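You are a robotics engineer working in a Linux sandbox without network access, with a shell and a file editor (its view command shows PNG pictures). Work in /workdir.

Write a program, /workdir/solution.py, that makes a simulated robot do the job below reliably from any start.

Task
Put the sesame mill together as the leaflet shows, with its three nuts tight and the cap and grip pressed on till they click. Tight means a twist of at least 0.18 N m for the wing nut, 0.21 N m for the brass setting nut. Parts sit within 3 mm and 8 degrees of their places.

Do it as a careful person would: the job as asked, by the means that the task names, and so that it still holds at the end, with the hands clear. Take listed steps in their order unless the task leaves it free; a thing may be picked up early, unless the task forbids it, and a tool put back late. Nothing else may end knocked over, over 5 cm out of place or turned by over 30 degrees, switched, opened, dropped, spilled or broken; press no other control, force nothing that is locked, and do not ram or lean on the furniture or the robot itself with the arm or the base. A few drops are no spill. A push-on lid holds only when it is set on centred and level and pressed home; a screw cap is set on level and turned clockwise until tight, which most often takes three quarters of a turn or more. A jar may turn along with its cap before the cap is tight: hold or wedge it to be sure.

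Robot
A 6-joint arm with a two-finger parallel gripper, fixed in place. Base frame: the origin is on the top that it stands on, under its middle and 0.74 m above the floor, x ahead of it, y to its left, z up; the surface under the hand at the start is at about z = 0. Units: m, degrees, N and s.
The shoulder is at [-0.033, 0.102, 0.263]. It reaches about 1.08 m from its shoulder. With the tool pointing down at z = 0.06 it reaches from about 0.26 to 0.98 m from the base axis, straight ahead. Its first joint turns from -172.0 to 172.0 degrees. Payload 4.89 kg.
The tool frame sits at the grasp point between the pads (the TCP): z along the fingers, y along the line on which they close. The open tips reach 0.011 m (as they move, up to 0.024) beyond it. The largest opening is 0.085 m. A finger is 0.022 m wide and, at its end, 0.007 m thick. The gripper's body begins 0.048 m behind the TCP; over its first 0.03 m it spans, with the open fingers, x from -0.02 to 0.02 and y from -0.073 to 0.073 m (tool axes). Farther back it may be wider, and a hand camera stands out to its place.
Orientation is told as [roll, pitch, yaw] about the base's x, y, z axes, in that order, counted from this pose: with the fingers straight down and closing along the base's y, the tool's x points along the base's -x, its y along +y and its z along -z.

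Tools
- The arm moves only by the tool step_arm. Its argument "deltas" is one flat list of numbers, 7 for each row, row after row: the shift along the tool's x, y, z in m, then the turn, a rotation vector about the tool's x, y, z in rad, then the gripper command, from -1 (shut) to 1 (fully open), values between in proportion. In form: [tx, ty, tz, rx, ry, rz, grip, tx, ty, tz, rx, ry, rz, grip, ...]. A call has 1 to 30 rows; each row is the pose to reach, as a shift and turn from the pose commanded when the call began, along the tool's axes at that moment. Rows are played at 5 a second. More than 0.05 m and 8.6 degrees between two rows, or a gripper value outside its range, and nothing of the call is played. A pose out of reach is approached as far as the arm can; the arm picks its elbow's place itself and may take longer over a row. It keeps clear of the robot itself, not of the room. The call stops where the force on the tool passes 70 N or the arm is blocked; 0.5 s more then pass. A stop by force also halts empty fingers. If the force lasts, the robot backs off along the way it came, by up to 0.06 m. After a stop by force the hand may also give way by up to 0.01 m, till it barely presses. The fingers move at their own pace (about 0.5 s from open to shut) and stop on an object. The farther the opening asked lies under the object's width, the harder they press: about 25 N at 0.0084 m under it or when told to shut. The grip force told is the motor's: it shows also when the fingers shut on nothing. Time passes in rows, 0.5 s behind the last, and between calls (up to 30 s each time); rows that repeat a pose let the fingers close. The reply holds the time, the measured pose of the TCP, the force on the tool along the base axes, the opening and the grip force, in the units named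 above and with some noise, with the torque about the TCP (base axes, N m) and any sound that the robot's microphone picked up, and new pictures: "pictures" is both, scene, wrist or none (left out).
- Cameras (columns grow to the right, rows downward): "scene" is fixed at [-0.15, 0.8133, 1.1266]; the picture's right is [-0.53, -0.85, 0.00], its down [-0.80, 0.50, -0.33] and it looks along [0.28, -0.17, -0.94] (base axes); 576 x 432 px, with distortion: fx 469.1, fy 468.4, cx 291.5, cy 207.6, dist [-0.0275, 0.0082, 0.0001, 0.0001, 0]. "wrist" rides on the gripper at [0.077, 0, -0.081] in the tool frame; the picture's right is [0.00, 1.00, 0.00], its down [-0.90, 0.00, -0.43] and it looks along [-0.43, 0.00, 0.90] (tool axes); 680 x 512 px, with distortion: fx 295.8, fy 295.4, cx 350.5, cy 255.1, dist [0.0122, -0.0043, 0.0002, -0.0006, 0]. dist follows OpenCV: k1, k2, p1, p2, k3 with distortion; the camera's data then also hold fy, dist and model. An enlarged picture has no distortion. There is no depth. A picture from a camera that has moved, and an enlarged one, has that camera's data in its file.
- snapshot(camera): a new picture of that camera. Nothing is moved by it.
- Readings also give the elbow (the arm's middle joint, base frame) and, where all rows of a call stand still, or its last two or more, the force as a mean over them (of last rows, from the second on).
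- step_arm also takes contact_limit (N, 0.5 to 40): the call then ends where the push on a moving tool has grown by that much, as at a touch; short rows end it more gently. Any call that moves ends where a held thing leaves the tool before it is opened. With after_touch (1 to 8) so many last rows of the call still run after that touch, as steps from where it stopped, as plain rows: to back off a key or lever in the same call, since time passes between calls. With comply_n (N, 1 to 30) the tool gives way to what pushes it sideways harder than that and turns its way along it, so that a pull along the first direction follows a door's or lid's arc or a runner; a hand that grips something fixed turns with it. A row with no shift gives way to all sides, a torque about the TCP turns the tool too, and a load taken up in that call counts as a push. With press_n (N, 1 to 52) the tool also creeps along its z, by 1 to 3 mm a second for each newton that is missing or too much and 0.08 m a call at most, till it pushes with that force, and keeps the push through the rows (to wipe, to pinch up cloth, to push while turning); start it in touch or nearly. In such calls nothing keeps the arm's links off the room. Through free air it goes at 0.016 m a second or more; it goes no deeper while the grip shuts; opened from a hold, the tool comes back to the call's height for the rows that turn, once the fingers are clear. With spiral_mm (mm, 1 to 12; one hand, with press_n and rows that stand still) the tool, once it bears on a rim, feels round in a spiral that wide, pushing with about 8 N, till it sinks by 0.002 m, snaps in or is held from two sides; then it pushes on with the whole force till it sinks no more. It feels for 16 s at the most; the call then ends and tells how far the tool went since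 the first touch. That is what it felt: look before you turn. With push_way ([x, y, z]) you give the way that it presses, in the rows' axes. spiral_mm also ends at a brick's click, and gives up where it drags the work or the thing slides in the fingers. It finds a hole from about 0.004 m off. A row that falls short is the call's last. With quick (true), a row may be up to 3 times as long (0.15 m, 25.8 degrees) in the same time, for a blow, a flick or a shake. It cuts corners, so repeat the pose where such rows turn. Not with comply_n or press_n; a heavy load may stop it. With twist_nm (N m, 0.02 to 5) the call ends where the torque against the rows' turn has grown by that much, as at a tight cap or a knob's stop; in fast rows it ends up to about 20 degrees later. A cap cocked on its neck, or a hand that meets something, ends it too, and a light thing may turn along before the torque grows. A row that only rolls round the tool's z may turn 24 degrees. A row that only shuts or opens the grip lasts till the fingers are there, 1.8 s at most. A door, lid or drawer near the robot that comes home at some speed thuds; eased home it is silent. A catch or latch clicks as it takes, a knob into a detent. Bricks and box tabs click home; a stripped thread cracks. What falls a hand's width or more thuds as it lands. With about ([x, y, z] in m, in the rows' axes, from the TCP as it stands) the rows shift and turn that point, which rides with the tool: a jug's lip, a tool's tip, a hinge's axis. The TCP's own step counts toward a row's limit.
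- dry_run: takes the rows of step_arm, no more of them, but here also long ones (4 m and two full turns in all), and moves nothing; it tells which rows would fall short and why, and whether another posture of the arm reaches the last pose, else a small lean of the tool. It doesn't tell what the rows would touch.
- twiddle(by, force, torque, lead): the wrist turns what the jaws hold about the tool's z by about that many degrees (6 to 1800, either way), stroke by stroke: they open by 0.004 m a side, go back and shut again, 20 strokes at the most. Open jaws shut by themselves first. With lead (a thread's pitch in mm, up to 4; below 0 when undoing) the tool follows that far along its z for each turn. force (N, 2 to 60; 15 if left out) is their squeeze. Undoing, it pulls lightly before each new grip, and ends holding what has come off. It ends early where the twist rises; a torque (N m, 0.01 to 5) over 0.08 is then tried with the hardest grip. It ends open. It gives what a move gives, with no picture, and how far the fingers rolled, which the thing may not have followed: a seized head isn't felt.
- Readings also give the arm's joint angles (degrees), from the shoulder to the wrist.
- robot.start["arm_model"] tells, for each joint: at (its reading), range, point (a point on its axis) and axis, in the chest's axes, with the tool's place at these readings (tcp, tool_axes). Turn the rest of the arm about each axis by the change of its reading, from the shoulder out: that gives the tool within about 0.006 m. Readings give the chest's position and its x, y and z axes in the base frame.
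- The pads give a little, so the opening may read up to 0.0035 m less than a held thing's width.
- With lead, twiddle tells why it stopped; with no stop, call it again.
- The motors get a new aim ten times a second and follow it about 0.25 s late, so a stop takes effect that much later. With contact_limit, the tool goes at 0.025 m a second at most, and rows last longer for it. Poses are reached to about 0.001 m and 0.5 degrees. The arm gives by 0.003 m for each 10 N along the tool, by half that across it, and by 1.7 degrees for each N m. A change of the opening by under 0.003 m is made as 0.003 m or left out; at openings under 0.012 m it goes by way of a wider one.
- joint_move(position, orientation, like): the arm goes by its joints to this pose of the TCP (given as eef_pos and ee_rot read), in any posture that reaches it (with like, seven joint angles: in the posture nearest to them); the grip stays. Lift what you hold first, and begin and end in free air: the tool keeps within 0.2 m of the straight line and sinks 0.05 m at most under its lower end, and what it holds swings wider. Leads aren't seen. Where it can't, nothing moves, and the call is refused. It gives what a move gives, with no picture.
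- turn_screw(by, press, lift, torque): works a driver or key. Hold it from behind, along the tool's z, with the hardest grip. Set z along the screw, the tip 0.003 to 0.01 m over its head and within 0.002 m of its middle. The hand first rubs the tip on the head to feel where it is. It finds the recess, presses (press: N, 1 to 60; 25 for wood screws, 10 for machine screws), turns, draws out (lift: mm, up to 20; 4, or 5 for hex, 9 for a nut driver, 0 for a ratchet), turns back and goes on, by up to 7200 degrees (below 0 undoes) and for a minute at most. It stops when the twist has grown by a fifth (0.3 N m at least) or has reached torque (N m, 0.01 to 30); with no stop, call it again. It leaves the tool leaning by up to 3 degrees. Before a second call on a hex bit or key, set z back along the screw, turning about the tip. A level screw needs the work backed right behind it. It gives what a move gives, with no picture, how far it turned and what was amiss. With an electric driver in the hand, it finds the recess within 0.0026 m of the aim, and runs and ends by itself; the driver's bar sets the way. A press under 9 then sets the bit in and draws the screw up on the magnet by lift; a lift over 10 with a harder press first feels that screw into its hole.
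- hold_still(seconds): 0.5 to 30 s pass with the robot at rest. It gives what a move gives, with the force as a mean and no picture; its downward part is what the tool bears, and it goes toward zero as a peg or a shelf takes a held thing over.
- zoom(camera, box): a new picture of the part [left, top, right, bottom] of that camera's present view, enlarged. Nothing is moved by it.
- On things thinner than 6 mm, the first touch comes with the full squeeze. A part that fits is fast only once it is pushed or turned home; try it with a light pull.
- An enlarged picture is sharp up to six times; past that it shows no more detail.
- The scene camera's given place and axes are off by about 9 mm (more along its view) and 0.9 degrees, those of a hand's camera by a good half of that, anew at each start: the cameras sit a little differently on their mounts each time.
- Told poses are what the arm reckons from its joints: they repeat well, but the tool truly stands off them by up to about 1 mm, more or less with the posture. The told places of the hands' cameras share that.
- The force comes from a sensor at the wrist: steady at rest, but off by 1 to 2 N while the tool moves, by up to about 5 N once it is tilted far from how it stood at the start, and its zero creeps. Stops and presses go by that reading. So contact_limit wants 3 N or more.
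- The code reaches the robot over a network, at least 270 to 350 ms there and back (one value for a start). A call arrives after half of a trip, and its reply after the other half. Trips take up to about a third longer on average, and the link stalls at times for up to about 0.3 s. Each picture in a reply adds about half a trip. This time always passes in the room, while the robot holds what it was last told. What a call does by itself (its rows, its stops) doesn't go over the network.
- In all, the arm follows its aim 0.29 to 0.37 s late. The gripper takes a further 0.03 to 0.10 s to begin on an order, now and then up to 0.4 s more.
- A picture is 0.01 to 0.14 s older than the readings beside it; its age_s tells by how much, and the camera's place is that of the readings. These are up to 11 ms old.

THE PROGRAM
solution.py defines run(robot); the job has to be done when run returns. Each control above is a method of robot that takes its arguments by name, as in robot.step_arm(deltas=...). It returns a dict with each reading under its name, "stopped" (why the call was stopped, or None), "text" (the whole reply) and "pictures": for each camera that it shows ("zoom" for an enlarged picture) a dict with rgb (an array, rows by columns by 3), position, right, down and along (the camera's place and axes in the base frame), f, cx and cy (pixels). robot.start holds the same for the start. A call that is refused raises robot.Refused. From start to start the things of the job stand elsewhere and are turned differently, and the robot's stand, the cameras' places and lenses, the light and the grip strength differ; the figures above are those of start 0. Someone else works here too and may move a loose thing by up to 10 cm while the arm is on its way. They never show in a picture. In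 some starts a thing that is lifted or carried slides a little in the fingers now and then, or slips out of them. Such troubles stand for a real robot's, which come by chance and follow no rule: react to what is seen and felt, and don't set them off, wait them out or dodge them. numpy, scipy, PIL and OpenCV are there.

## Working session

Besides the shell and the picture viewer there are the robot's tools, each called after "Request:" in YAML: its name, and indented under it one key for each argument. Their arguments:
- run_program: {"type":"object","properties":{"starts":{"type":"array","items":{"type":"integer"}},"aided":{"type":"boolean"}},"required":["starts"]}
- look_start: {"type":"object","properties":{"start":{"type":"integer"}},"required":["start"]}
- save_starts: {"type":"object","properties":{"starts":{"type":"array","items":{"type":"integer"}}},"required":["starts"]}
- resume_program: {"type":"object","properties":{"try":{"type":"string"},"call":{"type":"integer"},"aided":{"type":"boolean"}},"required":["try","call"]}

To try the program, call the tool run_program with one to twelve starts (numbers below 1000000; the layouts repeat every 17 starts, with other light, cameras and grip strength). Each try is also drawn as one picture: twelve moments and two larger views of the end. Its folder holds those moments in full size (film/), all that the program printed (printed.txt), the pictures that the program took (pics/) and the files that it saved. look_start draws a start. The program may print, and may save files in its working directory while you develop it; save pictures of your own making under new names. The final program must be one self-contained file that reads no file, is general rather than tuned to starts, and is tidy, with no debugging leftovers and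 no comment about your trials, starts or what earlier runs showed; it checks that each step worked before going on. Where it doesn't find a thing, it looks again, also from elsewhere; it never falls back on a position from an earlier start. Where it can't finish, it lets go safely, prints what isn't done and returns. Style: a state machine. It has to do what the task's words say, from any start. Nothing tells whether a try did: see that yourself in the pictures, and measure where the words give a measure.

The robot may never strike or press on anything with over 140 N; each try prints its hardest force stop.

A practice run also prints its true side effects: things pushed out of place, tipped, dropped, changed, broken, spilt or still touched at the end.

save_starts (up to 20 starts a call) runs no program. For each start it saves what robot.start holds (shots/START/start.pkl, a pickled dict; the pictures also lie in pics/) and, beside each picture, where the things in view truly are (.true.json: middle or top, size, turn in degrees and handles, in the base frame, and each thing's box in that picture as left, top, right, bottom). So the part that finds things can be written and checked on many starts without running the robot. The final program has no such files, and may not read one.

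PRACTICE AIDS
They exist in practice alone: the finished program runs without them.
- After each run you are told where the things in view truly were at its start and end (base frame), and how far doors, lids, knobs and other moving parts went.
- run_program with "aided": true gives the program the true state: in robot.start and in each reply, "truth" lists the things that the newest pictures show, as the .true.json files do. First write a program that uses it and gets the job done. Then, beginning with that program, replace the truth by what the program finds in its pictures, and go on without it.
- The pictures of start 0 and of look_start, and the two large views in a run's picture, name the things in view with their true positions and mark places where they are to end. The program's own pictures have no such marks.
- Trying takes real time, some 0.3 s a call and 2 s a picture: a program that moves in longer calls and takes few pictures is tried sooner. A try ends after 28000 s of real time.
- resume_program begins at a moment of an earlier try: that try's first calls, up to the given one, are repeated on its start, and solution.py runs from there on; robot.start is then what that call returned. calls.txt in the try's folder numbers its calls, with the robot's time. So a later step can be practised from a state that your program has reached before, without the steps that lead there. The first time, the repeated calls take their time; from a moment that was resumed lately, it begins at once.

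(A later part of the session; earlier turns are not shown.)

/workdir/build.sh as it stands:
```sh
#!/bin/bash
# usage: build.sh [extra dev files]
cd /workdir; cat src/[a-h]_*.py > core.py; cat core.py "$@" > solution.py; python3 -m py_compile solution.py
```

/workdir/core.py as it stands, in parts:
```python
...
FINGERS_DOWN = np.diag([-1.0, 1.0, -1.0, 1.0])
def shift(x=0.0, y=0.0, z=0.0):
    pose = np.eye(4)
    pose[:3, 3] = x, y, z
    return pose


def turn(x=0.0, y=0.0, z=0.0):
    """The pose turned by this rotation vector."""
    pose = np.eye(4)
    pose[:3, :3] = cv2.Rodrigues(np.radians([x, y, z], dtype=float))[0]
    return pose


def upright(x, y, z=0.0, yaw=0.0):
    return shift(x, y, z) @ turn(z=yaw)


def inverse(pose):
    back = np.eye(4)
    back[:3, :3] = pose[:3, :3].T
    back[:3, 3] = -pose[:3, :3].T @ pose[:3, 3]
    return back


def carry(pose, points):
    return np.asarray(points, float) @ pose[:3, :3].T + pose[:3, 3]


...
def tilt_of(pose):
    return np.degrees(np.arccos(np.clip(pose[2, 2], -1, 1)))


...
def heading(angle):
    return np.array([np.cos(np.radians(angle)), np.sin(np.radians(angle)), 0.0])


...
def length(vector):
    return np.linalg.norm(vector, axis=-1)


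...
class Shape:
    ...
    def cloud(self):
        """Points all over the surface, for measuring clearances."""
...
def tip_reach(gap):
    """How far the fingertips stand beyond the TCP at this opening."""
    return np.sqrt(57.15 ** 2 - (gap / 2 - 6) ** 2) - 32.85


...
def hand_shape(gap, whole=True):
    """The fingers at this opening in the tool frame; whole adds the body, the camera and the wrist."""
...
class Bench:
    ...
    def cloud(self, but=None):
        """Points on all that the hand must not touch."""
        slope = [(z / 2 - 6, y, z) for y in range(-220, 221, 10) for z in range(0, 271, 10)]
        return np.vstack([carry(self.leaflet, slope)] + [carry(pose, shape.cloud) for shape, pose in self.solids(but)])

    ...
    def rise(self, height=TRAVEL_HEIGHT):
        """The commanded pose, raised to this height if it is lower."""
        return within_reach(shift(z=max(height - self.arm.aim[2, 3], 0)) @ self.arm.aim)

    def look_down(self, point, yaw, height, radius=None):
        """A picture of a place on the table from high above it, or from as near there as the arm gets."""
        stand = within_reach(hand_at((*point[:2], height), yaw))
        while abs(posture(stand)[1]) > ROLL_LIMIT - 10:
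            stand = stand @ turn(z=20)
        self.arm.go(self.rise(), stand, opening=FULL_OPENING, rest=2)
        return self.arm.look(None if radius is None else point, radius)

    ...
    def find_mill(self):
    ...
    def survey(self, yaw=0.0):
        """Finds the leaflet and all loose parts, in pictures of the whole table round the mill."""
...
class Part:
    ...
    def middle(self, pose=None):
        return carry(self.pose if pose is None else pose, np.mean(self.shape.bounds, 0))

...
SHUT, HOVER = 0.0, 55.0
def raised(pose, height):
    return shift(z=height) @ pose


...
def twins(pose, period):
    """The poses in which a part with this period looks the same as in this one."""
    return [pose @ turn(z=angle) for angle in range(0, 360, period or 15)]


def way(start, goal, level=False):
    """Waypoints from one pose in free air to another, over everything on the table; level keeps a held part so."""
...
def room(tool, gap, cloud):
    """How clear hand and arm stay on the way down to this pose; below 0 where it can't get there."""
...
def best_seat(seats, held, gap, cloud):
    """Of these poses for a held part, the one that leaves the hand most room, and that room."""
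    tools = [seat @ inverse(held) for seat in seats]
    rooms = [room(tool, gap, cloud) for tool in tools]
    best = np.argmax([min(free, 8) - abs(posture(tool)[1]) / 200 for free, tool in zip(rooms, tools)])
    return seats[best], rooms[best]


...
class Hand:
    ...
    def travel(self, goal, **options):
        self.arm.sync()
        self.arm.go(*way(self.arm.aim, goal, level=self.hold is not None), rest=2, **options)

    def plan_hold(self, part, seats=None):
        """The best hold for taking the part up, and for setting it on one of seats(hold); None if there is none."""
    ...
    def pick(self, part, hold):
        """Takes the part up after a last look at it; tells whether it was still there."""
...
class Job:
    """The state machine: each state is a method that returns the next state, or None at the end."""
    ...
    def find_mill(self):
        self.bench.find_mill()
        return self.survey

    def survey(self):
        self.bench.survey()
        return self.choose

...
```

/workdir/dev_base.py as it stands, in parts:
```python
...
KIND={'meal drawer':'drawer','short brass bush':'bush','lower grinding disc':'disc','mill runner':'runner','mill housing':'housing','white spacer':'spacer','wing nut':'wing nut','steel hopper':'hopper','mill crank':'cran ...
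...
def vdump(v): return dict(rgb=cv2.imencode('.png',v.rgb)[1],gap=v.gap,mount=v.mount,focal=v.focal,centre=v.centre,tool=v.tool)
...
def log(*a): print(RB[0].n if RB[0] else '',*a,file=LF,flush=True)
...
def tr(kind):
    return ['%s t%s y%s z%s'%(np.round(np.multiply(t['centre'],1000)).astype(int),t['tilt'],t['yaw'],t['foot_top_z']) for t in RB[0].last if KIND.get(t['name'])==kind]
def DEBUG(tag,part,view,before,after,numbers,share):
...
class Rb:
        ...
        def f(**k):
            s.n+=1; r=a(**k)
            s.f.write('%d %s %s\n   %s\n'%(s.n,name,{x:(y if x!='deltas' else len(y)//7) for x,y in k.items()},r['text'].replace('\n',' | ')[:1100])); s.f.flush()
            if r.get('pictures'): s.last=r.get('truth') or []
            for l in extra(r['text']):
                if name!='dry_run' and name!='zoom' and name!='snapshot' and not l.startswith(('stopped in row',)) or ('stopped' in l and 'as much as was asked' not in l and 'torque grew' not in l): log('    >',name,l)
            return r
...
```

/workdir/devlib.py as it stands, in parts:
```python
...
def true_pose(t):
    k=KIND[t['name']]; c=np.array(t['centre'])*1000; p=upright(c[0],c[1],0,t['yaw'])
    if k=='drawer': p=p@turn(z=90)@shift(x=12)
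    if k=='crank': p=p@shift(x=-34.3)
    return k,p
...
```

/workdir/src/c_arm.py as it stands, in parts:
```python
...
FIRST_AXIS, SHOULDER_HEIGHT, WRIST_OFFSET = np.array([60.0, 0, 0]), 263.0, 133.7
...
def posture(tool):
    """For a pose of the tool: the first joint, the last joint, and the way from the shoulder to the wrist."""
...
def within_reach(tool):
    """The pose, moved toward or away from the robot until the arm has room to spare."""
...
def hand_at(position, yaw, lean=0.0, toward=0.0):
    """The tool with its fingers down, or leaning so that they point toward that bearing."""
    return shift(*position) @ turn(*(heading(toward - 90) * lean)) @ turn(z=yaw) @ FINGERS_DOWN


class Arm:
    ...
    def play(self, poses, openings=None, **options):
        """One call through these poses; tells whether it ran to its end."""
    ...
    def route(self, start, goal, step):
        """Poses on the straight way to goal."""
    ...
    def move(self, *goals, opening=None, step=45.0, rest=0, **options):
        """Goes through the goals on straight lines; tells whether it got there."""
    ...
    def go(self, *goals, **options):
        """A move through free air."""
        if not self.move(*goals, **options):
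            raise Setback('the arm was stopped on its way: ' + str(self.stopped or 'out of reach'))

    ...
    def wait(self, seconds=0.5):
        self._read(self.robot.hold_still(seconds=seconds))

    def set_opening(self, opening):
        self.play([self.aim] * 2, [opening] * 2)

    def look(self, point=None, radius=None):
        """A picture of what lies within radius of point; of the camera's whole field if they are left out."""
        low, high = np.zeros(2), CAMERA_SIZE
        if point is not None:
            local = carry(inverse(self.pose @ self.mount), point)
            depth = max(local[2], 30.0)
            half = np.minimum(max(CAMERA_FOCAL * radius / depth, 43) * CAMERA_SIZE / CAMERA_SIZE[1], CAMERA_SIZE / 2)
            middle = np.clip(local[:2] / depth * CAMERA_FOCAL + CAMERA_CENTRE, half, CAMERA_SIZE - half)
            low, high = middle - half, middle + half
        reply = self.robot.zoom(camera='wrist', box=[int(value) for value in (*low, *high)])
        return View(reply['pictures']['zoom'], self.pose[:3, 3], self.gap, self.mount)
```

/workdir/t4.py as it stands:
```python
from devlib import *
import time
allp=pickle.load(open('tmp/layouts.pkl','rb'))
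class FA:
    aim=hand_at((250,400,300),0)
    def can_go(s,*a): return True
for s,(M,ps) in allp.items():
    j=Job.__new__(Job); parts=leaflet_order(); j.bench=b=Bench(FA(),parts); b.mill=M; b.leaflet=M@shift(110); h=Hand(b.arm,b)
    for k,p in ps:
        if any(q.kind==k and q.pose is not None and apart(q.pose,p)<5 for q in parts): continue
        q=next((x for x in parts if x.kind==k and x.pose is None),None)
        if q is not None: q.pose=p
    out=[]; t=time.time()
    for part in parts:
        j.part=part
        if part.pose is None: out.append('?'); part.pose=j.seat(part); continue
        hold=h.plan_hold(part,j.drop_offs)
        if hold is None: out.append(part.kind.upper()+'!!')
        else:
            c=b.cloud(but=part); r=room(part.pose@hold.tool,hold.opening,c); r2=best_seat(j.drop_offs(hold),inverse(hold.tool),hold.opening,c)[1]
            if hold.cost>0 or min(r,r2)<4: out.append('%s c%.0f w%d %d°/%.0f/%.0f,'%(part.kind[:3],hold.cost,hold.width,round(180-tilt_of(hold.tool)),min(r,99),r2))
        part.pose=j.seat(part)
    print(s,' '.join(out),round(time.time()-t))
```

```bash
cd /workdir && cat > t13.py <<'E'
from devlib import *
ax=np.array([(4*np.cos(a),4*np.sin(a),z) for a in np.linspace(0,6.28,16) for z in np.arange(70,168.6,0.5)])
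for name,w,fl,zs in (('bush',16,1.5,54),('disc',56,1.3,54),('housing',44,32.5,54)):
  for lean in (24,26,28,30,32):
    o=[]
    for off in (3.7,0,-2.5,-5):
        h=fl+9*np.sin(np.radians(lean))+lean/25
        tool=shift(off,0,h+zs)@FINGERS_DOWN@turn(y=lean)@shift(z=-tip_reach(w))
        pts=carry(inverse(tool),ax)
        sh=hand_shape(w+11); ds=[]
        for m,hf in sh.blocks[3:5]+sh.blocks[10:]:
            out=np.abs(pts-m)-hf; ds.append((length(np.maximum(out,0))+np.minimum(out.max(1),0)).min())
        o.append('%5.1f(%d)'%(min(ds),np.argmin(ds)))
    print(name,lean,*o)
E
python3 t13.py; python3 t4.py
```

```text
bush 24   6.6(2)   2.9(2)   0.6(2)  -0.4(2)
bush 26   9.8(4)   6.7(2)   4.2(2)   1.8(2)
bush 28  10.2(4)  10.3(4)   8.0(2)   5.5(2)
bush 30  11.3(4)  10.5(4)  10.5(4)   8.6(0)
bush 32  13.4(4)  11.6(4)  10.8(4)  10.4(0)
disc 24   4.8(2)   1.1(2)  -1.0(2)  -2.9(2)
disc 26   5.7(4)   4.8(2)   2.3(2)  -0.2(2)
disc 28   6.2(4)   6.2(4)   5.9(2)   3.4(2)
disc 30   6.8(4)   6.5(4)   6.5(4)   6.5(4)
disc 32   8.9(4)   7.1(4)   6.7(4)   6.7(4)
housing 24   9.5(0)   6.2(1)   3.7(1)   1.2(1)
housing 26  11.3(0)   8.3(0)   6.2(1)   3.7(1)
housing 28  13.1(0)  10.0(0)   8.0(0)   6.2(1)
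housing 30  15.0(0)  11.8(0)   9.8(0)   7.7(0)
housing 32  17.0(0)  13.6(0)  11.5(0)   9.5(0)
Still running in the background as job /tmp/bash_jobs.1000/5d76333082ef (pid 5160).
```

```bash
cd /workdir && cat /tmp/bash_jobs.1000/5d76333082ef/stdout | tail -n +16; uptime; top -bn1 | head -12
```

```text
 01:41:58 up  5:52,  0 users,  load average: 1.00, 0.88, 0.54
top - 01:41:58 up  5:52,  0 users,  load average: 1.00, 0.88, 0.54
Tasks: 82 total, 2 running, 80 sleep, 0 d-sleep, 0 stopped, 0 zombie
%Cpu(s): 50.0 us,  2.4 sy,  0.0 ni, 47.6 id,  0.0 wa,  0.0 hi,  0.0 si,  0.0 st 
MiB Mem :   3984.7 total,   3666.4 free,    362.1 used,    160.5 buff/cache     
MiB Swap:      0.0 total,      0.0 free,      0.0 used.   3622.6 avail Mem 

  PID USER      PR  NI    VIRT    RES    SHR S  %CPU  %MEM     TIME+ COMMAND
 5166 agent     20   0  496996  98424  51072 R  99.2   2.4   9:35.31 python3.13
    1 root      10 -10   65768  13604   9956 S   0.0   0.3   1:03.48 process_a+
    2 root      20   0       0      0      0 S   0.0   0.0   0:00.00 kthreadd
    3 root      20   0       0      0      0 S   0.0   0.0   0:00.00 pool_work+
    4 root       0 -20       0      0      0 I   0.0   0.0   0:00.00 kworker/R+
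```

```bash
cd /workdir && cat > dev_drop.py <<'E'

def truth_of(job,part,near):
    """look round till the truth shows the part"""
    for pt in [near]+[carry(job.bench.mill,(x,y,0)) for x in (-150,60) for y in (-250,0,250)]:
        job.bench.look_down(pt,posture(hand_at((*pt[:2],300),0))[0],330)
        others=[p.middle() for p in job.bench.parts if p is not part and p.kind==part.kind and p.pose is not None]
        ts=[t for t in RB[0].last if KIND.get(t['name'])==part.kind and all(length(np.multiply(t['centre'],1000)-o)>6 for o in others)]
        if ts: return ts[0]
def record(job,part,tag,near):
    b=job.bench; t=truth_of(job,part,near); part.pose=None
    if t is None: log('DROP',tag,part.name,'LOST'); return None
    c=np.multiply(t['centre'],1000)
    log('DROP',tag,part.name,'| tilt',t['tilt'],'| z',t['foot_top_z'],'| moved %.0f'%length((c-near)[:2]),'| mill',np.round(carry(inverse(b.mill),c)))
    if t['tilt']>4 or t['foot_top_z'][0]>0.003:
        yaw=posture(hand_at((*c[:2],300),0))[0]; mid=c+np.r_[RNG.uniform(-50,50,2),0]
        far=[b.look_down(mid,yaw+s,300,175) for s in (-45,45)]; close=[]
        for s in (120,0,-120):
            st=hand_at((*c[:2],215 if length(c[:2]-b.mill[:2,3])<190 else 130),yaw+s); st=within_reach(st@shift(-30,0,0))
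            job.arm.go(st,rest=3); close.append(job.arm.look(c,part.radius+22))
        pickle.dump(dict(kind=part.kind,name=part.name,truth=t,tag=tag,far=[vdump(v) for v in far],close=[vdump(v) for v in close],mid=mid,mill=b.mill,tint=b.table_tint,leaflet=b.leaflet,poses=[p.pose for p in b.parts]),open('drop%03d_%s.pkl'%(RB[0].n,part.kind.replace(' ','')),'wb'))
    part.pose=true_pose(t)[1]; part.pose[2,3]=max(t['foot_top_z'][0]*1000,0)
    return t
def free_place(job,part):
    b=job.bench; cloud=b.cloud(but=part)
    places=[carry(b.mill,(x,y,0)) for x in range(-220,61,20) for y in range(-300,261,20)]
    places=[p for p in places if 430<length(p[:2]-FIRST_AXIS[:2])<760]
    return max(places,key=lambda p:min(length(cloud[:,:2]-p[:2]).min(),90)+RNG.uniform(0,10))
def run(robot):
    global RNG
    RNG=np.random.default_rng(int(abs(robot.start['pictures']['wrist']['f'])*1000))
    job=Job(Rb(robot)); job.find_mill(); job.survey(); arm,hand,b=job.arm,job.hand,job.bench
    for part in [b.parts[i] for i in RNG.permutation(15)]:
        job.part=part
        for mode in (RNG.choice(['low','high','path']),'tilted'):
            try:
                if part.pose is None: break
                hold=hand.plan_hold(part)
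                if hold is None or not hand.pick(part,hold): log('NOPICK',part.name); break
                if mode=='path':
                    seat=b.mill@part.seat; seat=best_seat(twins(seat,part.shape.period),hand.held,hold.opening,b.cloud(but=part))[0]
                    goal=raised(seat,part.entry+5-seat[2,3])@inverse(hand.held); poses=[]; st=arm.aim
                    for g in way(arm.aim,goal,True): poses,st=poses+arm.route(st,g,45.),g
                    k=int(RNG.integers(3,len(poses)-1)); poses=poses[:k+2]
                    while len(poses)>28: arm.play(poses[:15]); poses=poses[15:]
                else:
                    place=free_place(job,part); d=heading(RNG.uniform(0,360))
                    seat=best_seat(twins(upright(*place[:2]),0),hand.held,hold.opening,b.cloud(but=part))[0]
                    tool=raised(seat,{'low':80,'high':220,'tilted':130}[mode])@inverse(hand.held)
                    if mode=='tilted':
                        hand.travel(tool); ax=heading(RNG.uniform(0,360))
                        for tr_ in range(30):
                            g=shift(*tool[:3,3])@turn(*(heading(RNG.uniform(0,360))*RNG.uniform(40,60)))@shift(*-tool[:3,3])@tool
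                            if room(g,hold.opening,b.cloud(but=part))>10 and tilt_of(g)>112: break
                        else: g=tool
                        arm.go(g); poses=[g]*3
                    else:
                        poses=[shift(*(d*40*i))@tool@turn(z=0) for i in range(-3,2)]
                        hand.travel(poses[0]); poses=poses[1:]
                arm.play(poses,[SHUT]*(len(poses)-3)+[hold.width+8]*3)
                near=(poses[-2]@hand.held)[:3,3]; hand.hold=hand.held=None; arm.wait(1.5); arm.move(b.rise())
                t=record(job,part,'%s h%.0f'%(mode,near[2]),near)
                if t is None or t['tilt']>2 or t['foot_top_z'][0]>0.002: break
            except (Setback,job.refusal) as e:
                log('ERR',part.name,e); hand.hold=None; arm.wait(); arm.set_opening(60); arm.move(raised(arm.aim,15),step=8); arm.move(b.rise(),step=25); break
E
sleep 100; cat /tmp/bash_jobs.1000/5d76333082ef/stdout | tail -n +16
```

```text
0 bus c0 w16 30°/12/3, dis c0 w56 30°/16/3, hou c0 w44 30°/1/9, spa c0 w16 0°/33/3, spa c3 w16 15°/32/4, cra c3 w28 15°/8/11, col c0 w22 0°/50/3, 36
1 bus c0 w16 30°/13/3, dis c0 w56 30°/9/4, spa c0 w16 0°/13/3, spa c3 w16 15°/20/4, col c0 w22 0°/66/3, 37
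2 dra c6 w4 0°/36/8, bus c0 w16 30°/6/3, dis c0 w56 30°/44/4, spa c3 w16 15°/83/4, spa c0 w16 0°/18/3, win c0 w14 0°/3/10, col c0 w22 0°/21/3, 36
3 dra c6 w4 0°/42/8, bus c0 w16 30°/23/3, dis c0 w56 30°/74/4, spa c3 w16 15°/26/4, spa c0 w16 0°/65/3, win c0 w14 0°/1/10, CRANK!! col c0 w22 0°/47/3, 38
4 dra c6 w4 0°/22/8, bus c0 w16 30°/24/3, dis c0 w56 30°/46/3, spa c6 w16 26°/99/4, spa c0 w16 0°/14/3, win c3 w14 15°/4/8, cra c18 w14 15°/9/9, col c0 w22 0°/25/3, 40
5 dra c8 w4 0°/16/8, bus c0 w16 30°/20/3, dis c0 w56 30°/17/4, spa c3 w16 15°/51/4, spa c0 w16 0°/57/3, col c0 w22 0°/54/3, gri c6 w27 15°/16/17, 38
6 dra c6 w4 0°/13/8, bus c0 w16 30°/52/3, dis c0 w56 30°/46/3, spa c0 w16 0°/65/3, spa c0 w16 0°/30/3, CRANK!! col c0 w22 0°/25/3, 36
7 bus c0 w16 30°/5/3, dis c0 w56 30°/34/3, spa c0 w16 0°/13/3, spa c6 w16 26°/1/4, CRANK!! col c0 w22 0°/99/3, 41
8 dra c6 w4 0°/13/8, bus c0 w16 30°/22/3, dis c0 w56 30°/47/3, spa c0 w16 0°/18/3, spa c0 w16 0°/14/3, col c3 w22 15°/15/5, nut c6 w32 15°/3/16, 34
9 dra c2 w52 0°/13/7, bus c0 w16 30°/21/3, dis c0 w56 30°/13/4, spa c0 w16 0°/23/3, spa c3 w16 15°/67/4, col c0 w22 0°/23/3, 39
10 dra c3 w52 0°/11/7, bus c0 w16 30°/1/3, dis c0 w56 30°/18/4, spa c3 w16 15°/45/4, spa c0 w16 0°/14/3, col c0 w22 0°/36/3, 34
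11 dra c6 w4 0°/27/8, bus c0 w16 30°/19/3, dis c0 w56 30°/25/3, spa c0 w16 0°/23/3, spa c0 w16 0°/31/3, CRANK!! col c0 w22 0°/39/3, nut c9 w32 26°/1/16, 37
12 dra c2 w52 0°/14/7, bus c0 w16 30°/17/3, dis c0 w56 30°/37/4, spa c3 w16 15°/44/4, spa c3 w16 15°/77/4, col c0 w22 0°/46/3, 32
13 dra c6 w4 0°/19/8, bus c0 w16 30°/12/3, dis c0 w56 30°/38/4, spa c3 w16 15°/23/4, spa c0 w16 0°/19/3, col c0 w22 0°/56/3, 33
14 bus c0 w16 30°/4/3, dis c0 w56 30°/20/4, spa c0 w16 0°/20/3, spa c0 w16 0°/46/3, col c0 w22 0°/30/3, 35
15 dra c6 w4 0°/4/8, bus c0 w16 30°/16/3, dis c0 w56 30°/62/3, spa c0 w16 0°/35/3, spa c0 w16 0°/27/3, win c12 w34 0°/14/11, col c0 w22 0°/17/3, 37
16 dra c8 w4 0°/2/8, bus c0 w16 30°/7/3, dis c0 w56 30°/58/4, spa c3 w16 15°/32/4, spa c0 w16 0°/26/3, win c3 w14 15°/20/10, col c0 w22 0°/82/3, gri c0 w27 0°/2/16, 30
```

```bash
cd /workdir && ./build.sh dev_base.py dev_drop.py
```

```text
(no output)
```

Request:
run_program:
  starts: [0,1,2,3,4,5,6,7,9,11]
  aided: true

```text
start 0: the program ran to its end; ended at 879 s after 431 calls; force stops 0; side effects: none; picture: runs/026_start0/film.png
truly, at the start (base frame, m): meal drawer middle [0.305, 0.436, 0.017], turned -73.0 degrees; short brass bush middle [0.075, 0.712, 0.007], turned -86.0 degrees; lower grinding disc middle [0.083, 0.899, 0.006], turned -66.0 degrees; mill runner middle [0.085, 0.807, 0.033], turned -94.0 degrees; mill housing middle [0.401, 0.924, 0.022], turned -124.0 degrees; white spacer middle [0.167, 0.294, 0.006], turned -98.0 degrees; white spacer middle [0.258, 0.212, 0.006], turned -68.0 degrees; steel hopper middle [0.23, 0.732, 0.016], turned -82.0 degrees; mill crank middle [0.362, 0.322, 0.012], turned -82.0 degrees; blue collar middle [0.102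, 0.384, 0.004], turned -114.0 degrees; wing nut middle [0.089, 0.445, 0.01], turned -86.0 degrees; wing nut middle [0.297, 0.28, 0.01], turned -89.0 degrees; crank grip middle [0.011, 0.449, 0.018], turned -109.0 degrees; brass setting nut middle [0.137, 0.476, 0.007], turned -53.0 degrees; axle cap middle [0.214, 0.323, 0.008], turned -98.0 degrees; thumb nut middle [0.223, 0.126, 0.009], turned 180.0 degrees
truly, at the end (base frame, m):

start 1: the program ran to its end; ended at 893 s after 418 calls; force stops 0; side effects: mill housing was dropped, not set down; mill burr was dropped, not set down; picture: runs/026_start1/film.png
truly, at the start (base frame, m): meal drawer middle [0.164, 0.486, 0.017], turned -81.0 degrees; short brass bush middle [0.156, 0.704, 0.007], turned -51.0 degrees; lower grinding disc middle [0.073, 0.898, 0.006], turned -54.0 degrees; mill runner middle [0.071, 0.813, 0.033], turned -96.0 degrees; mill housing middle [0.294, 0.941, 0.022], turned -118.0 degrees; white spacer middle [0.097, 0.294, 0.006], turned -129.0 degrees; white spacer middle [0.409, 0.313, 0.006], turned -76.0 degrees; steel hopper middle [0.254, 0.773, 0.016], turned -76.0 degrees; mill crank middle [0.316, 0.311, 0.012], turned -99.0 degrees; blue collar middle [0.218, 0.35, 0.004], turned -63.0 degrees; wing nut middle [0.299, 0.412, 0.01], turned -93.0 degrees; wing nut middle [0.254, 0.405, 0.01], turned -103.0 degrees; crank grip middle [0.096, 0.387, 0.018], turned -112.0 degrees; brass setting nut middle [0.053, 0.574, 0.007], turned -104.0 degrees; axle cap middle [0.078, 0.34, 0.008], turned -117.0 degrees
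truly, at the end (base frame, m):

start 2: the program ran to its end; ended at 864 s after 407 calls; force stops 1, the hardest at 108 N; side effects: mill hopper on the floor; mill crank was dropped, not set down; mill hopper was dropped, not set down; mill runner was dropped, not set down; picture: runs/026_start2/film.png
truly, at the start (base frame, m): meal drawer middle [0.218, 0.453, 0.017], turned -87.0 degrees; short brass bush middle [0.142, 0.675, 0.007], turned -103.0 degrees; lower grinding disc middle [0.085, 0.933, 0.006], turned -67.0 degrees; mill runner middle [0.152, 0.808, 0.033], turned -60.0 degrees; mill housing middle [0.289, 0.926, 0.022], turned -71.0 degrees; white spacer middle [0.194, 0.196, 0.006], turned -107.0 degrees; white spacer middle [0.325, 0.238, 0.006], turned -88.0 degrees; steel hopper middle [0.277, 0.756, 0.016], turned -90.0 degrees; mill crank middle [0.297, 0.331, 0.012], turned -74.0 degrees; blue collar middle [0.072, 0.358, 0.004], turned -103.0 degrees; wing nut middle [0.191, 0.369, 0.01], turned -111.0 degrees; wing nut middle [0.096, 0.408, 0.01], turned -69.0 degrees; crank grip middle [0.145, 0.375, 0.018], turned -77.0 degrees; brass setting nut middle [0.088, 0.484, 0.007], turned -102.0 degrees; axle cap middle [0.229, 0.33, 0.008], turned -99.0 degrees
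truly, at the end (base frame, m):

start 3: the program ran to its end; ended at 792 s after 378 calls; force stops 0; side effects: mill burr was dropped, not set down; mill crank was dropped, not set down; mill hopper was dropped, not set down; picture: runs/026_start3/film.png
truly, at the start (base frame, m): meal drawer middle [0.188, 0.466, 0.017], turned -106.0 degrees; short brass bush middle [0.112, 0.704, 0.007], turned -117.0 degrees; lower grinding disc middle [0.033, 0.795, 0.006], turned -130.0 degrees; mill runner middle [0.169, 0.829, 0.033], turned -82.0 degrees; mill housing middle [0.387, 0.895, 0.022], turned -94.0 degrees; white spacer middle [0.211, 0.236, 0.006], turned -81.0 degrees; white spacer middle [0.27, 0.218, 0.006], turned -78.0 degrees; steel hopper middle [0.276, 0.721, 0.016], turned -79.0 degrees; mill crank middle [0.382, 0.384, 0.012], turned -58.0 degrees; blue collar middle [0.215, 0.317, 0.004], turned -66.0 degrees; wing nut middle [0.328, 0.474, 0.01], turned -120.0 degrees; wing nut middle [0.307, 0.401, 0.01], turned -122.0 degrees; crank grip middle [0.05, 0.52, 0.018], turned -96.0 degrees; brass setting nut middle [0.1, 0.572, 0.007], turned -98.0 degrees; axle cap middle [0.264, 0.359, 0.008], turned -121.0 degrees
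truly, at the end (base frame, m):

start 4: the program ran to its end; ended at 939 s after 410 calls; force stops 0; side effects: mill setting was dropped, not set down; mill housing was dropped, not set down; mill crank was dropped, not set down; mill runner was dropped, not set down; mill burr was dropped, not set down; mill hopper was dropped, not set down; picture: runs/026_start4/film.png
truly, at the start (base frame, m): meal drawer middle [0.322, 0.489, 0.017], turned -108.0 degrees; short brass bush middle [0.067, 0.678, 0.007], turned -90.0 degrees; lower grinding disc middle [0.101, 0.906, 0.006], turned -76.0 degrees; mill runner middle [0.138, 0.795, 0.033], turned -73.0 degrees; mill housing middle [0.219, 0.954, 0.022], turned -71.0 degrees; white spacer middle [0.079, 0.22, 0.006], turned -56.0 degrees; white spacer middle [0.394, 0.284, 0.006], turned -96.0 degrees; steel hopper middle [0.277, 0.722, 0.016], turned -88.0 degrees; mill crank middle [0.386, 0.37, 0.012], turned -93.0 degrees; blue collar middle [0.272, 0.319, 0.004], turned -128.0 degrees; wing nut middle [0.331, 0.397, 0.01], turned -118.0 degrees; wing nut middle [0.318, 0.335, 0.01], turned -89.0 degrees; crank grip middle [0.212, 0.425, 0.018], turned -98.0 degrees; brass setting nut middle [0.071, 0.58, 0.007], turned -77.0 degrees; axle cap middle [0.256, 0.384, 0.008], turned -77.0 degrees
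truly, at the end (base frame, m): meal drawer middle [0.145, 0.477, 0.026], turned 14.0 degrees; short brass bush middle [0.214, 0.518, 0.008], turned -39.0 degrees; lower grinding disc middle [0.105, 0.634, 0.01], turned 173.0 degrees; mill runner middle [0.236, 0.416, 0.033], turned -43.0 degrees; mill housing middle [0.041, 0.689, 0.035], turned 33.0 degrees; white spacer middle [0.062, 0.273, 0.006], turned -147.0 degrees; white spacer middle [0.367, 0.287, 0.006], turned -80.0 degrees; steel hopper middle [0.566, 0.978, 0.016], turned 177.0 degrees; mill crank middle [0.074, 0.539, 0.007], turned 141.0 degrees; blue collar middle [0.102, 0.821, 0.004], turned -43.0 degrees; wing nut middle [0.453, 0.313, 0.007], turned -154.0 degrees; crank grip middle [-0.067, 0.742, 0.013], turned -116.0 degrees; axle cap middle [0.016, 0.646, 0.008], turned -7.0 degrees; thumb nut middle [0.143, 0.126, 0.009], turned 180.0 degrees; thumb nut middle [0.223, 0.126, 0.009], turned 180.0 degrees; forming tube middle [0.143, 0.052, 0.017], turned -90.0 degrees

start 5: the program ran to its end; ended at 634 s after 304 calls; force stops 0; side effects: none; picture: runs/026_start5/film.png
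truly, at the start (base frame, m): meal drawer middle [0.344, 0.494, 0.017], turned -112.0 degrees; short brass bush middle [0.083, 0.743, 0.007], turned -121.0 degrees; lower grinding disc middle [0.155, 0.863, 0.006], turned -58.0 degrees; mill runner middle [0.07, 0.829, 0.033], turned -82.0 degrees; mill housing middle [0.28, 0.937, 0.022], turned -64.0 degrees; white spacer middle [0.216, 0.236, 0.006], turned -76.0 degrees; white spacer middle [0.411, 0.251, 0.006], turned -97.0 degrees; steel hopper middle [0.369, 0.681, 0.016], turned -75.0 degrees; mill crank middle [0.267, 0.355, 0.012], turned -92.0 degrees; blue collar middle [0.08, 0.355, 0.004], turned -61.0 degrees; wing nut middle [0.098, 0.425, 0.01], turned -79.0 degrees; wing nut middle [0.323, 0.401, 0.01], turned -87.0 degrees; crank grip middle [0.188, 0.505, 0.018], turned -67.0 degrees; brass setting nut middle [0.12, 0.491, 0.007], turned -113.0 degrees; axle cap middle [0.177, 0.374, 0.008], turned -93.0 degrees; mill leaflet middle [0.55, 0.578, 0.133], turned -91.0 degrees
truly, at the end (base frame, m):

start 6: the program ran to its end; ended at 1007 s after 447 calls; force stops 0; side effects: mill burr was dropped, not set down; mill hopper was dropped, not set down; mill crank was dropped, not set down; mill setting was dropped, not set down; picture: runs/026_start6/film.png
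truly, at the start (base frame, m): meal drawer middle [0.208, 0.484, 0.017], turned -77.0 degrees; short brass bush middle [0.253, 0.755, 0.007], turned -89.0 degrees; lower grinding disc middle [0.111, 0.894, 0.006], turned -81.0 degrees; mill runner middle [0.081, 0.77, 0.033], turned -68.0 degrees; mill housing middle [0.272, 0.919, 0.022], turned -100.0 degrees; white spacer middle [0.343, 0.261, 0.006], turned -60.0 degrees; white spacer middle [0.232, 0.325, 0.006], turned -67.0 degrees; steel hopper middle [0.368, 0.686, 0.016], turned -102.0 degrees; mill crank middle [0.386, 0.419, 0.012], turned -124.0 degrees; blue collar middle [0.061, 0.351, 0.004], turned -61.0 degrees; wing nut middle [0.3, 0.381, 0.01], turned -77.0 degrees; wing nut middle [0.104, 0.296, 0.01], turned -90.0 degrees; crank grip middle [0.112, 0.394, 0.018], turned -110.0 degrees; brass setting nut middle [0.104, 0.51, 0.007], turned -112.0 degrees; axle cap middle [0.21, 0.275, 0.008], turned -118.0 degrees; mill leaflet middle [0.547, 0.523, 0.133], turned -92.0 degrees
truly, at the end (base frame, m):

start 7: the program ran to its end; ended at 853 s after 386 calls; force stops 0; side effects: cp nut1 tipped; cp nut1 was pushed out of place; mill housing was dropped, not set down; mill crank was dropped, not set down; mill hopper was dropped, not set down; mill setting was dropped, not set down; picture: runs/026_start7/film.png
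truly, at the start (base frame, m): meal drawer middle [0.253, 0.438, 0.017], turned -85.0 degrees; short brass bush middle [0.111, 0.643, 0.007], turned -86.0 degrees; lower grinding disc middle [0.187, 0.91, 0.006], turned -94.0 degrees; mill runner middle [0.102, 0.816, 0.033], turned -76.0 degrees; mill housing middle [0.338, 0.942, 0.022], turned -66.0 degrees; white spacer middle [0.125, 0.372, 0.006], turned -52.0 degrees; white spacer middle [0.374, 0.37, 0.006], turned -94.0 degrees; steel hopper middle [0.262, 0.767, 0.016], turned -87.0 degrees; mill crank middle [0.354, 0.456, 0.012], turned -97.0 degrees; blue collar middle [0.25, 0.291, 0.004], turned -79.0 degrees; wing nut middle [0.234, 0.353, 0.01], turned -109.0 degrees; wing nut middle [0.074, 0.353, 0.01], turned -60.0 degrees; crank grip middle [0.086, 0.419, 0.018], turned -73.0 degrees; brass setting nut middle [0.147, 0.484, 0.007], turned -115.0 degrees; axle cap middle [0.039, 0.411, 0.008], turned -74.0 degrees
truly, at the end (base frame, m):

start 9: the program ran to its end; ended at 942 s after 413 calls; force stops 0; side effects: none; picture: runs/026_start9/film.png
truly, at the start (base frame, m): meal drawer middle [0.297, 0.447, 0.017], turned -94.0 degrees; short brass bush middle [0.051, 0.668, 0.007], turned -129.0 degrees; lower grinding disc middle [0.168, 0.794, 0.006], turned -101.0 degrees; mill runner middle [0.058, 0.801, 0.033], turned -93.0 degrees; mill housing middle [0.28, 0.955, 0.022], turned -77.0 degrees; white spacer middle [0.247, 0.288, 0.006], turned -111.0 degrees; white spacer middle [0.228, 0.225, 0.006], turned -68.0 degrees; steel hopper middle [0.278, 0.765, 0.016], turned -82.0 degrees; mill crank middle [0.304, 0.352, 0.012], turned -76.0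 degrees; blue collar middle [0.238, 0.349, 0.004], turned -61.0 degrees; wing nut middle [0.093, 0.479, 0.01], turned -100.0 degrees; wing nut middle [0.096, 0.424, 0.01], turned -78.0 degrees; crank grip middle [0.137, 0.511, 0.018], turned -108.0 degrees; brass setting nut middle [0.081, 0.576, 0.007], turned -88.0 degrees; axle cap middle [0.203, 0.4, 0.008], turned -113.0 degrees
truly, at the end (base frame, m): meal drawer middle [0.363, 0.46, 0.017], turned -95.0 degrees; short brass bush middle [-0.016, 0.673, 0.007], turned -6.0 degrees; lower grinding disc middle [0.174, 0.752, 0.006], turned 11.0 degrees; mill runner middle [0.136, 0.255, 0.019], turned -60.0 degrees; mill housing middle [0.071, 0.762, 0.022], turned 33.0 degrees; white spacer middle [0.161, 0.476, 0.006], turned 39.0 degrees; white spacer middle [0.286, 0.246, 0.008], turned 51.0 degrees; steel hopper middle [0.054, 0.535, 0.016], turned -79.0 degrees; mill crank middle [0.204, 0.825, 0.013], turned -64.0 degrees; blue collar middle [0.354, 0.508, 0.004], turned -84.0 degrees; wing nut middle [0.025, 0.688, 0.007], turned 95.0 degrees; wing nut middle [-0.028, 0.809, 0.007], turned -101.0 degrees; crank grip middle [0.244, 0.516, 0.018], turned 39.0 degrees; brass setting nut middle [-0.052, 0.499, 0.007], turned -57.0 degrees; axle cap middle [0.249, 0.587, 0.062], turned -117.0 degrees; thumb nut middle [0.223, 0.126, 0.009], turned -180.0 degrees

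start 11: the program ran to its end; ended at 861 s after 382 calls; force stops 0; side effects: mill hopper on the floor; mill crank was dropped, not set down; mill hopper was dropped, not set down; mill housing was dropped, not set down; picture: runs/026_start11/film.png
truly, at the start (base frame, m): meal drawer middle [0.26, 0.453, 0.017], turned -94.0 degrees; short brass bush middle [0.174, 0.787, 0.007], turned -81.0 degrees; lower grinding disc middle [0.064, 0.907, 0.006], turned -117.0 degrees; mill runner middle [0.061, 0.798, 0.033], turned -111.0 degrees; mill housing middle [0.188, 0.922, 0.022], turned -97.0 degrees; white spacer middle [0.207, 0.308, 0.006], turned -80.0 degrees; white spacer middle [0.405, 0.277, 0.006], turned -64.0 degrees; steel hopper middle [0.28, 0.736, 0.016], turned -123.0 degrees; mill crank middle [0.358, 0.44, 0.012], turned -96.0 degrees; blue collar middle [0.016, 0.372, 0.004], turned -105.0 degrees; wing nut middle [0.255, 0.337, 0.01], turned -120.0 degrees; wing nut middle [0.297, 0.375, 0.01], turned -100.0 degrees; crank grip middle [0.184, 0.387, 0.018], turned -105.0 degrees; brass setting nut middle [0.175, 0.524, 0.007], turned -107.0 degrees; axle cap middle [0.102, 0.384, 0.008], turned -60.0 degrees
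truly, at the end (base frame, m):
```

```bash
cd /workdir && grep -h DROP runs/026_*/log.txt | grep -v tilted | sed 's/^[0-9]* DROP //; s/first //; s/second //' | awk '{m=$1; $1=""; print m, $0}' | sed 's/ z \[/ z[/' | sort -k1,1 -k3,4 | awk -F'|' '{split($1,a," "); key=a[1]" "a[3]" "a[4]; gsub(/ tilt /,"",$2); gsub(/ moved /,"",$4); split($3,z,/[\[,]/); s[key]=s[key] sprintf(" %s:t%d/m%d%s", a[2],$2,$4,(z[2]>0.003?"/z" int(z[2]*1000):""))} END{for(k in s) print k, s[k]}' | sort; grep -h -E "ERR|NOPICK|LOST" runs/026_*/log.txt | cut -c1-170; grep -n -B3 -A3 "force" runs/026_start2/log.txt | cut -c1-220
```

```text
high axle cap  h220:t0/m0
high blue collar  h220:t0/m0 h220:t0/m0 h220:t0/m0 h220:t0/m54
high brass bush  h220:t0/m77 h220:t180/m73 h220:t90/m17
high brass setting  h220:t0/m79 h220:t90/m127
high crank grip  h220:t0/m0 h220:t83/m168
high drawer   h220:t0/m54 h220:t90/m62
high drawer LOST  h220:t0/m0 h220:t0/m0
high hopper   h220:t58/m107 h220:t90/m422
high housing   h220:t90/m64
high housing LOST  h220:t0/m0
high lower disc  h220:t0/m0 h220:t0/m373 h220:t0/m41 h220:t0/m66 h220:t171/m96
high runner LOST  h220:t0/m0 h220:t0/m0
high spacer   h220:t180/m114 h220:t90/m202
high spacer LOST  h220:t0/m0 h220:t0/m0
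high wing nut  h220:t0/m0
low axle cap  h80:t0/m0 h80:t0/m0 h80:t0/m67 h80:t0/m84 h80:t90/m42
low blue collar  h80:t0/m0 h80:t0/m78 h80:t0/m87
low brass setting  h80:t0/m0 h80:t0/m28 h80:t180/m102
low crank grip  h80:t0/m0 h80:t180/m121 h80:t83/m86 h80:t83/m97
low drawer   h80:t0/m46 h80:t90/m7
low hopper   h80:t58/m41
low housing   h80:t0/m66 h80:t6/m79
low housing LOST  h80:t0/m0
low lower disc  h80:t0/m75 h80:t0/m78 h80:t0/m82
low runner   h80:t0/m38
low runner LOST  h80:t0/m0 h80:t0/m0 h80:t0/m0 h80:t0/m0 h80:t0/m0
low spacer   h80:t0/m65 h80:t180/m103 h80:t180/m56
low spacer LOST  h80:t0/m0 h80:t0/m0 h80:t0/m0 h80:t0/m0 h80:t0/m0 h80:t0/m0
low wing nut  h80:t0/m0 h80:t0/m0 h80:t0/m0 h80:t0/m0 h80:t0/m0 h80:t0/m0 h80:t0/m69 h80:t0/m71 h80:t0/m78 h80:t0/m85 h80:t0/m87 h80:t90/m53
path axle cap  h174:t0/m0 h199:t0/m14/z54 h224:t0/m71/z8
path blue collar  h144:t0/m46 h225:t0/m140
path brass bush  h221:t90/m265 h221:t90/m235 h222:t0/m0 h222:t0/m0 h222:t0/m200 h222:t0/m32/z54 h222:t90/m111
path brass setting  h180:t0/m0
path crank   h189:t0/m30 h191:t0/m11 h191:t0/m34 h191:t0/m50 h191:t0/m55 h223:t0/m10 h224:t0/m51 h225:t0/m18 h225:t0/m21 h225:t0/m7
path crank grip  h151:t83/m81 h212:t0/m0 h212:t0/m0 h212:t83/m74
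path drawer   h69:t156/m193
path drawer LOST  h203:t0/m0
path hopper   h174:t0/m492 h179:t0/m16 h213:t0/m147 h214:t0/m236
path hopper LOST  h174:t0/m0 h213:t0/m0
path housing LOST  h173:t0/m0 h192:t0/m0 h193:t0/m0
path lower disc  h225:t0/m0 h226:t0/m0
path runner   h191:t0/m88
path spacer   h132:t90/m39 h145:t180/m69 h157:t180/m54
path spacer LOST  h134:t0/m0 h156:t0/m0 h224:t0/m0
path wing nut  h181:t0/m0 h223:t0/m0 h224:t0/m0 h224:t0/m0 h224:t0/m15 h224:t90/m94
135 DROP path h222 brass bush LOST
159 DROP high h220 lower disc LOST
182 DROP path h223 first wing nut LOST
206 DROP low h80 axle cap LOST
229 DROP path h212 crank grip LOST
233 ERR brass setting nut the fingers met something beside the brass setting nut
262 DROP high h220 drawer LOST
285 DROP path h174 hopper LOST
309 DROP low h80 first spacer LOST
333 DROP high h220 blue collar LOST
359 DROP low h80 housing LOST
383 DROP low h80 second wing nut LOST
407 DROP low h80 runner LOST
431 DROP low h80 second spacer LOST
216 DROP path h180 brass setting nut LOST
240 DROP high h220 drawer LOST
321 DROP tilted h142 blue collar LOST
347 DROP high h220 housing LOST
371 DROP low h80 second wing nut LOST
395 DROP low h80 runner LOST
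418 DROP path h134 second spacer LOST
202 ERR brass setting nut the fingers met something beside the brass setting nut
288 DROP high h220 first spacer LOST
288 NOPICK blue collar
311 DROP path h192 housing LOST
335 DROP high h220 second wing nut LOST
359 DROP low h80 runner LOST
382 DROP path h224 second spacer LOST
129 DROP tilted h135 lower disc LOST
153 DROP low h80 first wing nut LOST
176 DROP path h174 axle cap LOST
200 DROP high h220 crank grip LOST
204 ERR brass setting nut the fingers met something beside the brass setting nut
295 ERR blue collar the blue collar is not between the pads
359 DROP tilted h142 second wing nut LOST
383 DROP high h220 runner LOST
407 DROP high h220 second spacer LOST
84 DROP path h222 brass bush LOST
107 DROP path h226 lower disc LOST
130 DROP path h224 first wing nut LOST
154 DROP high h220 axle cap LOST
177 DROP path h212 crank grip LOST
201 DROP low h80 brass setting nut LOST
224 DROP path h203 drawer LOST
247 DROP path h213 hopper LOST
271 DROP low h80 first spacer LOST
295 DROP low h80 blue collar LOST
302 ERR housing the arm was stopped on its way: out of reach
330 DROP path h224 second wing nut LOST
354 DROP low h80 runner LOST
378 DROP low h80 second spacer LOST
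250 NOPICK hopper
55 ERR crank the arm was stopped on its way: stopped in row 19: the held thing left the tool; the commanded pose is now the measured one
105 DROP path h225 lower disc LOST
128 DROP path h181 first wing nut LOST
152 DROP low h80 axle cap LOST
176 DROP low h80 crank grip LOST
179 NOPICK brass setting nut
182 NOPICK drawer
189 ERR hopper the arm was stopped on its way: stopped in row 6: the held thing left the tool; the commanded pose is now the measured one
201 ERR first spacer the arm was stopped on its way: out of reach
230 DROP high h220 blue collar LOST
253 DROP path h173 housing LOST
277 DROP low h80 second wing nut LOST
280 NOPICK runner
304 DROP low h80 second spacer LOST
363 DROP tilted h139 blue collar LOST
370 ERR housing the arm was stopped on its way: out of reach
399 DROP low h80 second wing nut LOST
423 DROP low h80 runner LOST
447 DROP low h80 second spacer LOST
128 ERR first wing nut the first wing nut is not between the pads
136 ERR axle cap the fingers met something beside the axle cap
225 ERR hopper the arm was stopped on its way: stopped in row 12: the arm was blocked (forearm on something outside); the commanded pose is now the measured one
267 DROP tilted h142 first spacer LOST
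291 DROP high h220 blue collar LOST
315 DROP path h193 housing LOST
339 DROP low h80 second wing nut LOST
363 DROP high h220 runner LOST
386 DROP path h156 second spacer LOST
233 NOPICK drawer
294 ERR blue collar the fingers met something beside the blue collar
39-212   confirm drawer [-0.93 -0.04  0.  ] 0.6
40-216     > step_arm heard: snap
41-216     > step_arm stops so far: 1, the hardest at 108 N
42:216     > step_arm stopped in row 12: the force on the tool passed its limit at 108 N (the readings are from after the stop); the commanded pose is now the measured one
43-217     > hold_still stops so far: 1, the hardest at 108 N
44-218     > step_arm stops so far: 1, the hardest at 108 N
45-219     > step_arm stops so far: 1, the hardest at 108 N
```

```bash
cd /workdir && ls runs/026_start0/pics | tail -8; cat runs/026_start0/log.txt | cut -c1-160 | sed -n '16,50p'; ls runs/026_*/drop*.pkl | wc -l
```

```text
474_zoom.json
474_zoom.png
476_zoom.json
476_zoom.png
478_zoom.json
478_zoom.png
480_zoom.json
480_zoom.png
80   confirm crank [-0.28 -0.66  0.  ] 0.72 | est [361.5 322.6  12. ] true [362 322  12] t0 y-82.0 z[0.0, 0.024]
84     > step_arm heard: thud
88 DROP path h191 crank | tilt 0 | z [0.0, 0.024] | moved 11 | mill [ 122. -234.   12.]
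91   confirm crank [-1.67  0.61  0.  ] 0.8 | est [370.3 367.8  12. ] true [372 367  12] t0 y-12.0 z[0.0, 0.024]
101 DROP tilted h140 crank | tilt 172 | z [-0.012, 0.026] | moved 23 | mill [-263.  -20.    7.]
115   confirm brass bush [-0.52  0.12 -0.  ] 0.87 | est [ 72.6 712.8   6.5] true [ 75 712   7] t0 y-86.0 z[0.0, 0.013]
119     > step_arm heard: thud
135 DROP path h222 brass bush LOST
138   confirm lower disc [ 1.32  0.25 -0.  ] 0.82
143     > step_arm heard: thud
159 DROP high h220 lower disc LOST
162   confirm first wing nut [ 0.01  0.09 -0.  ] 0.79
166     > step_arm heard: thud
182 DROP path h223 first wing nut LOST
185   confirm axle cap [0.09 0.14 0.  ] 0.91
206 DROP low h80 axle cap LOST
209   confirm crank grip [-0.01 -0.22  0.  ] 0.46
213     > step_arm heard: thud
229 DROP path h212 crank grip LOST
232   confirm brass setting nut [-0.24 -0.27  0.  ] 0.7
233 ERR brass setting nut the fingers met something beside the brass setting nut
241   confirm drawer [ 0.32 -1.11  0.  ] 0.69
246     > step_arm heard: thud
262 DROP high h220 drawer LOST
265   confirm hopper [-1.02 -0.58 -0.01] 0.84
285 DROP path h174 hopper LOST
288   confirm first spacer [-0.17  0.56  0.  ] 0.68
309 DROP low h80 first spacer LOST
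312   confirm blue collar [-0.3   0.12  0.  ] 0.78
317     > step_arm heard: thud
333 DROP high h220 blue collar LOST
337   confirm housing [-0.22 -1.49  0.  ] 0.65
359 DROP low h80 housing LOST
362   confirm second wing nut [-0.09 -0.38 -0.  ] 0.81
383 DROP low h80 second wing nut LOST
53
```

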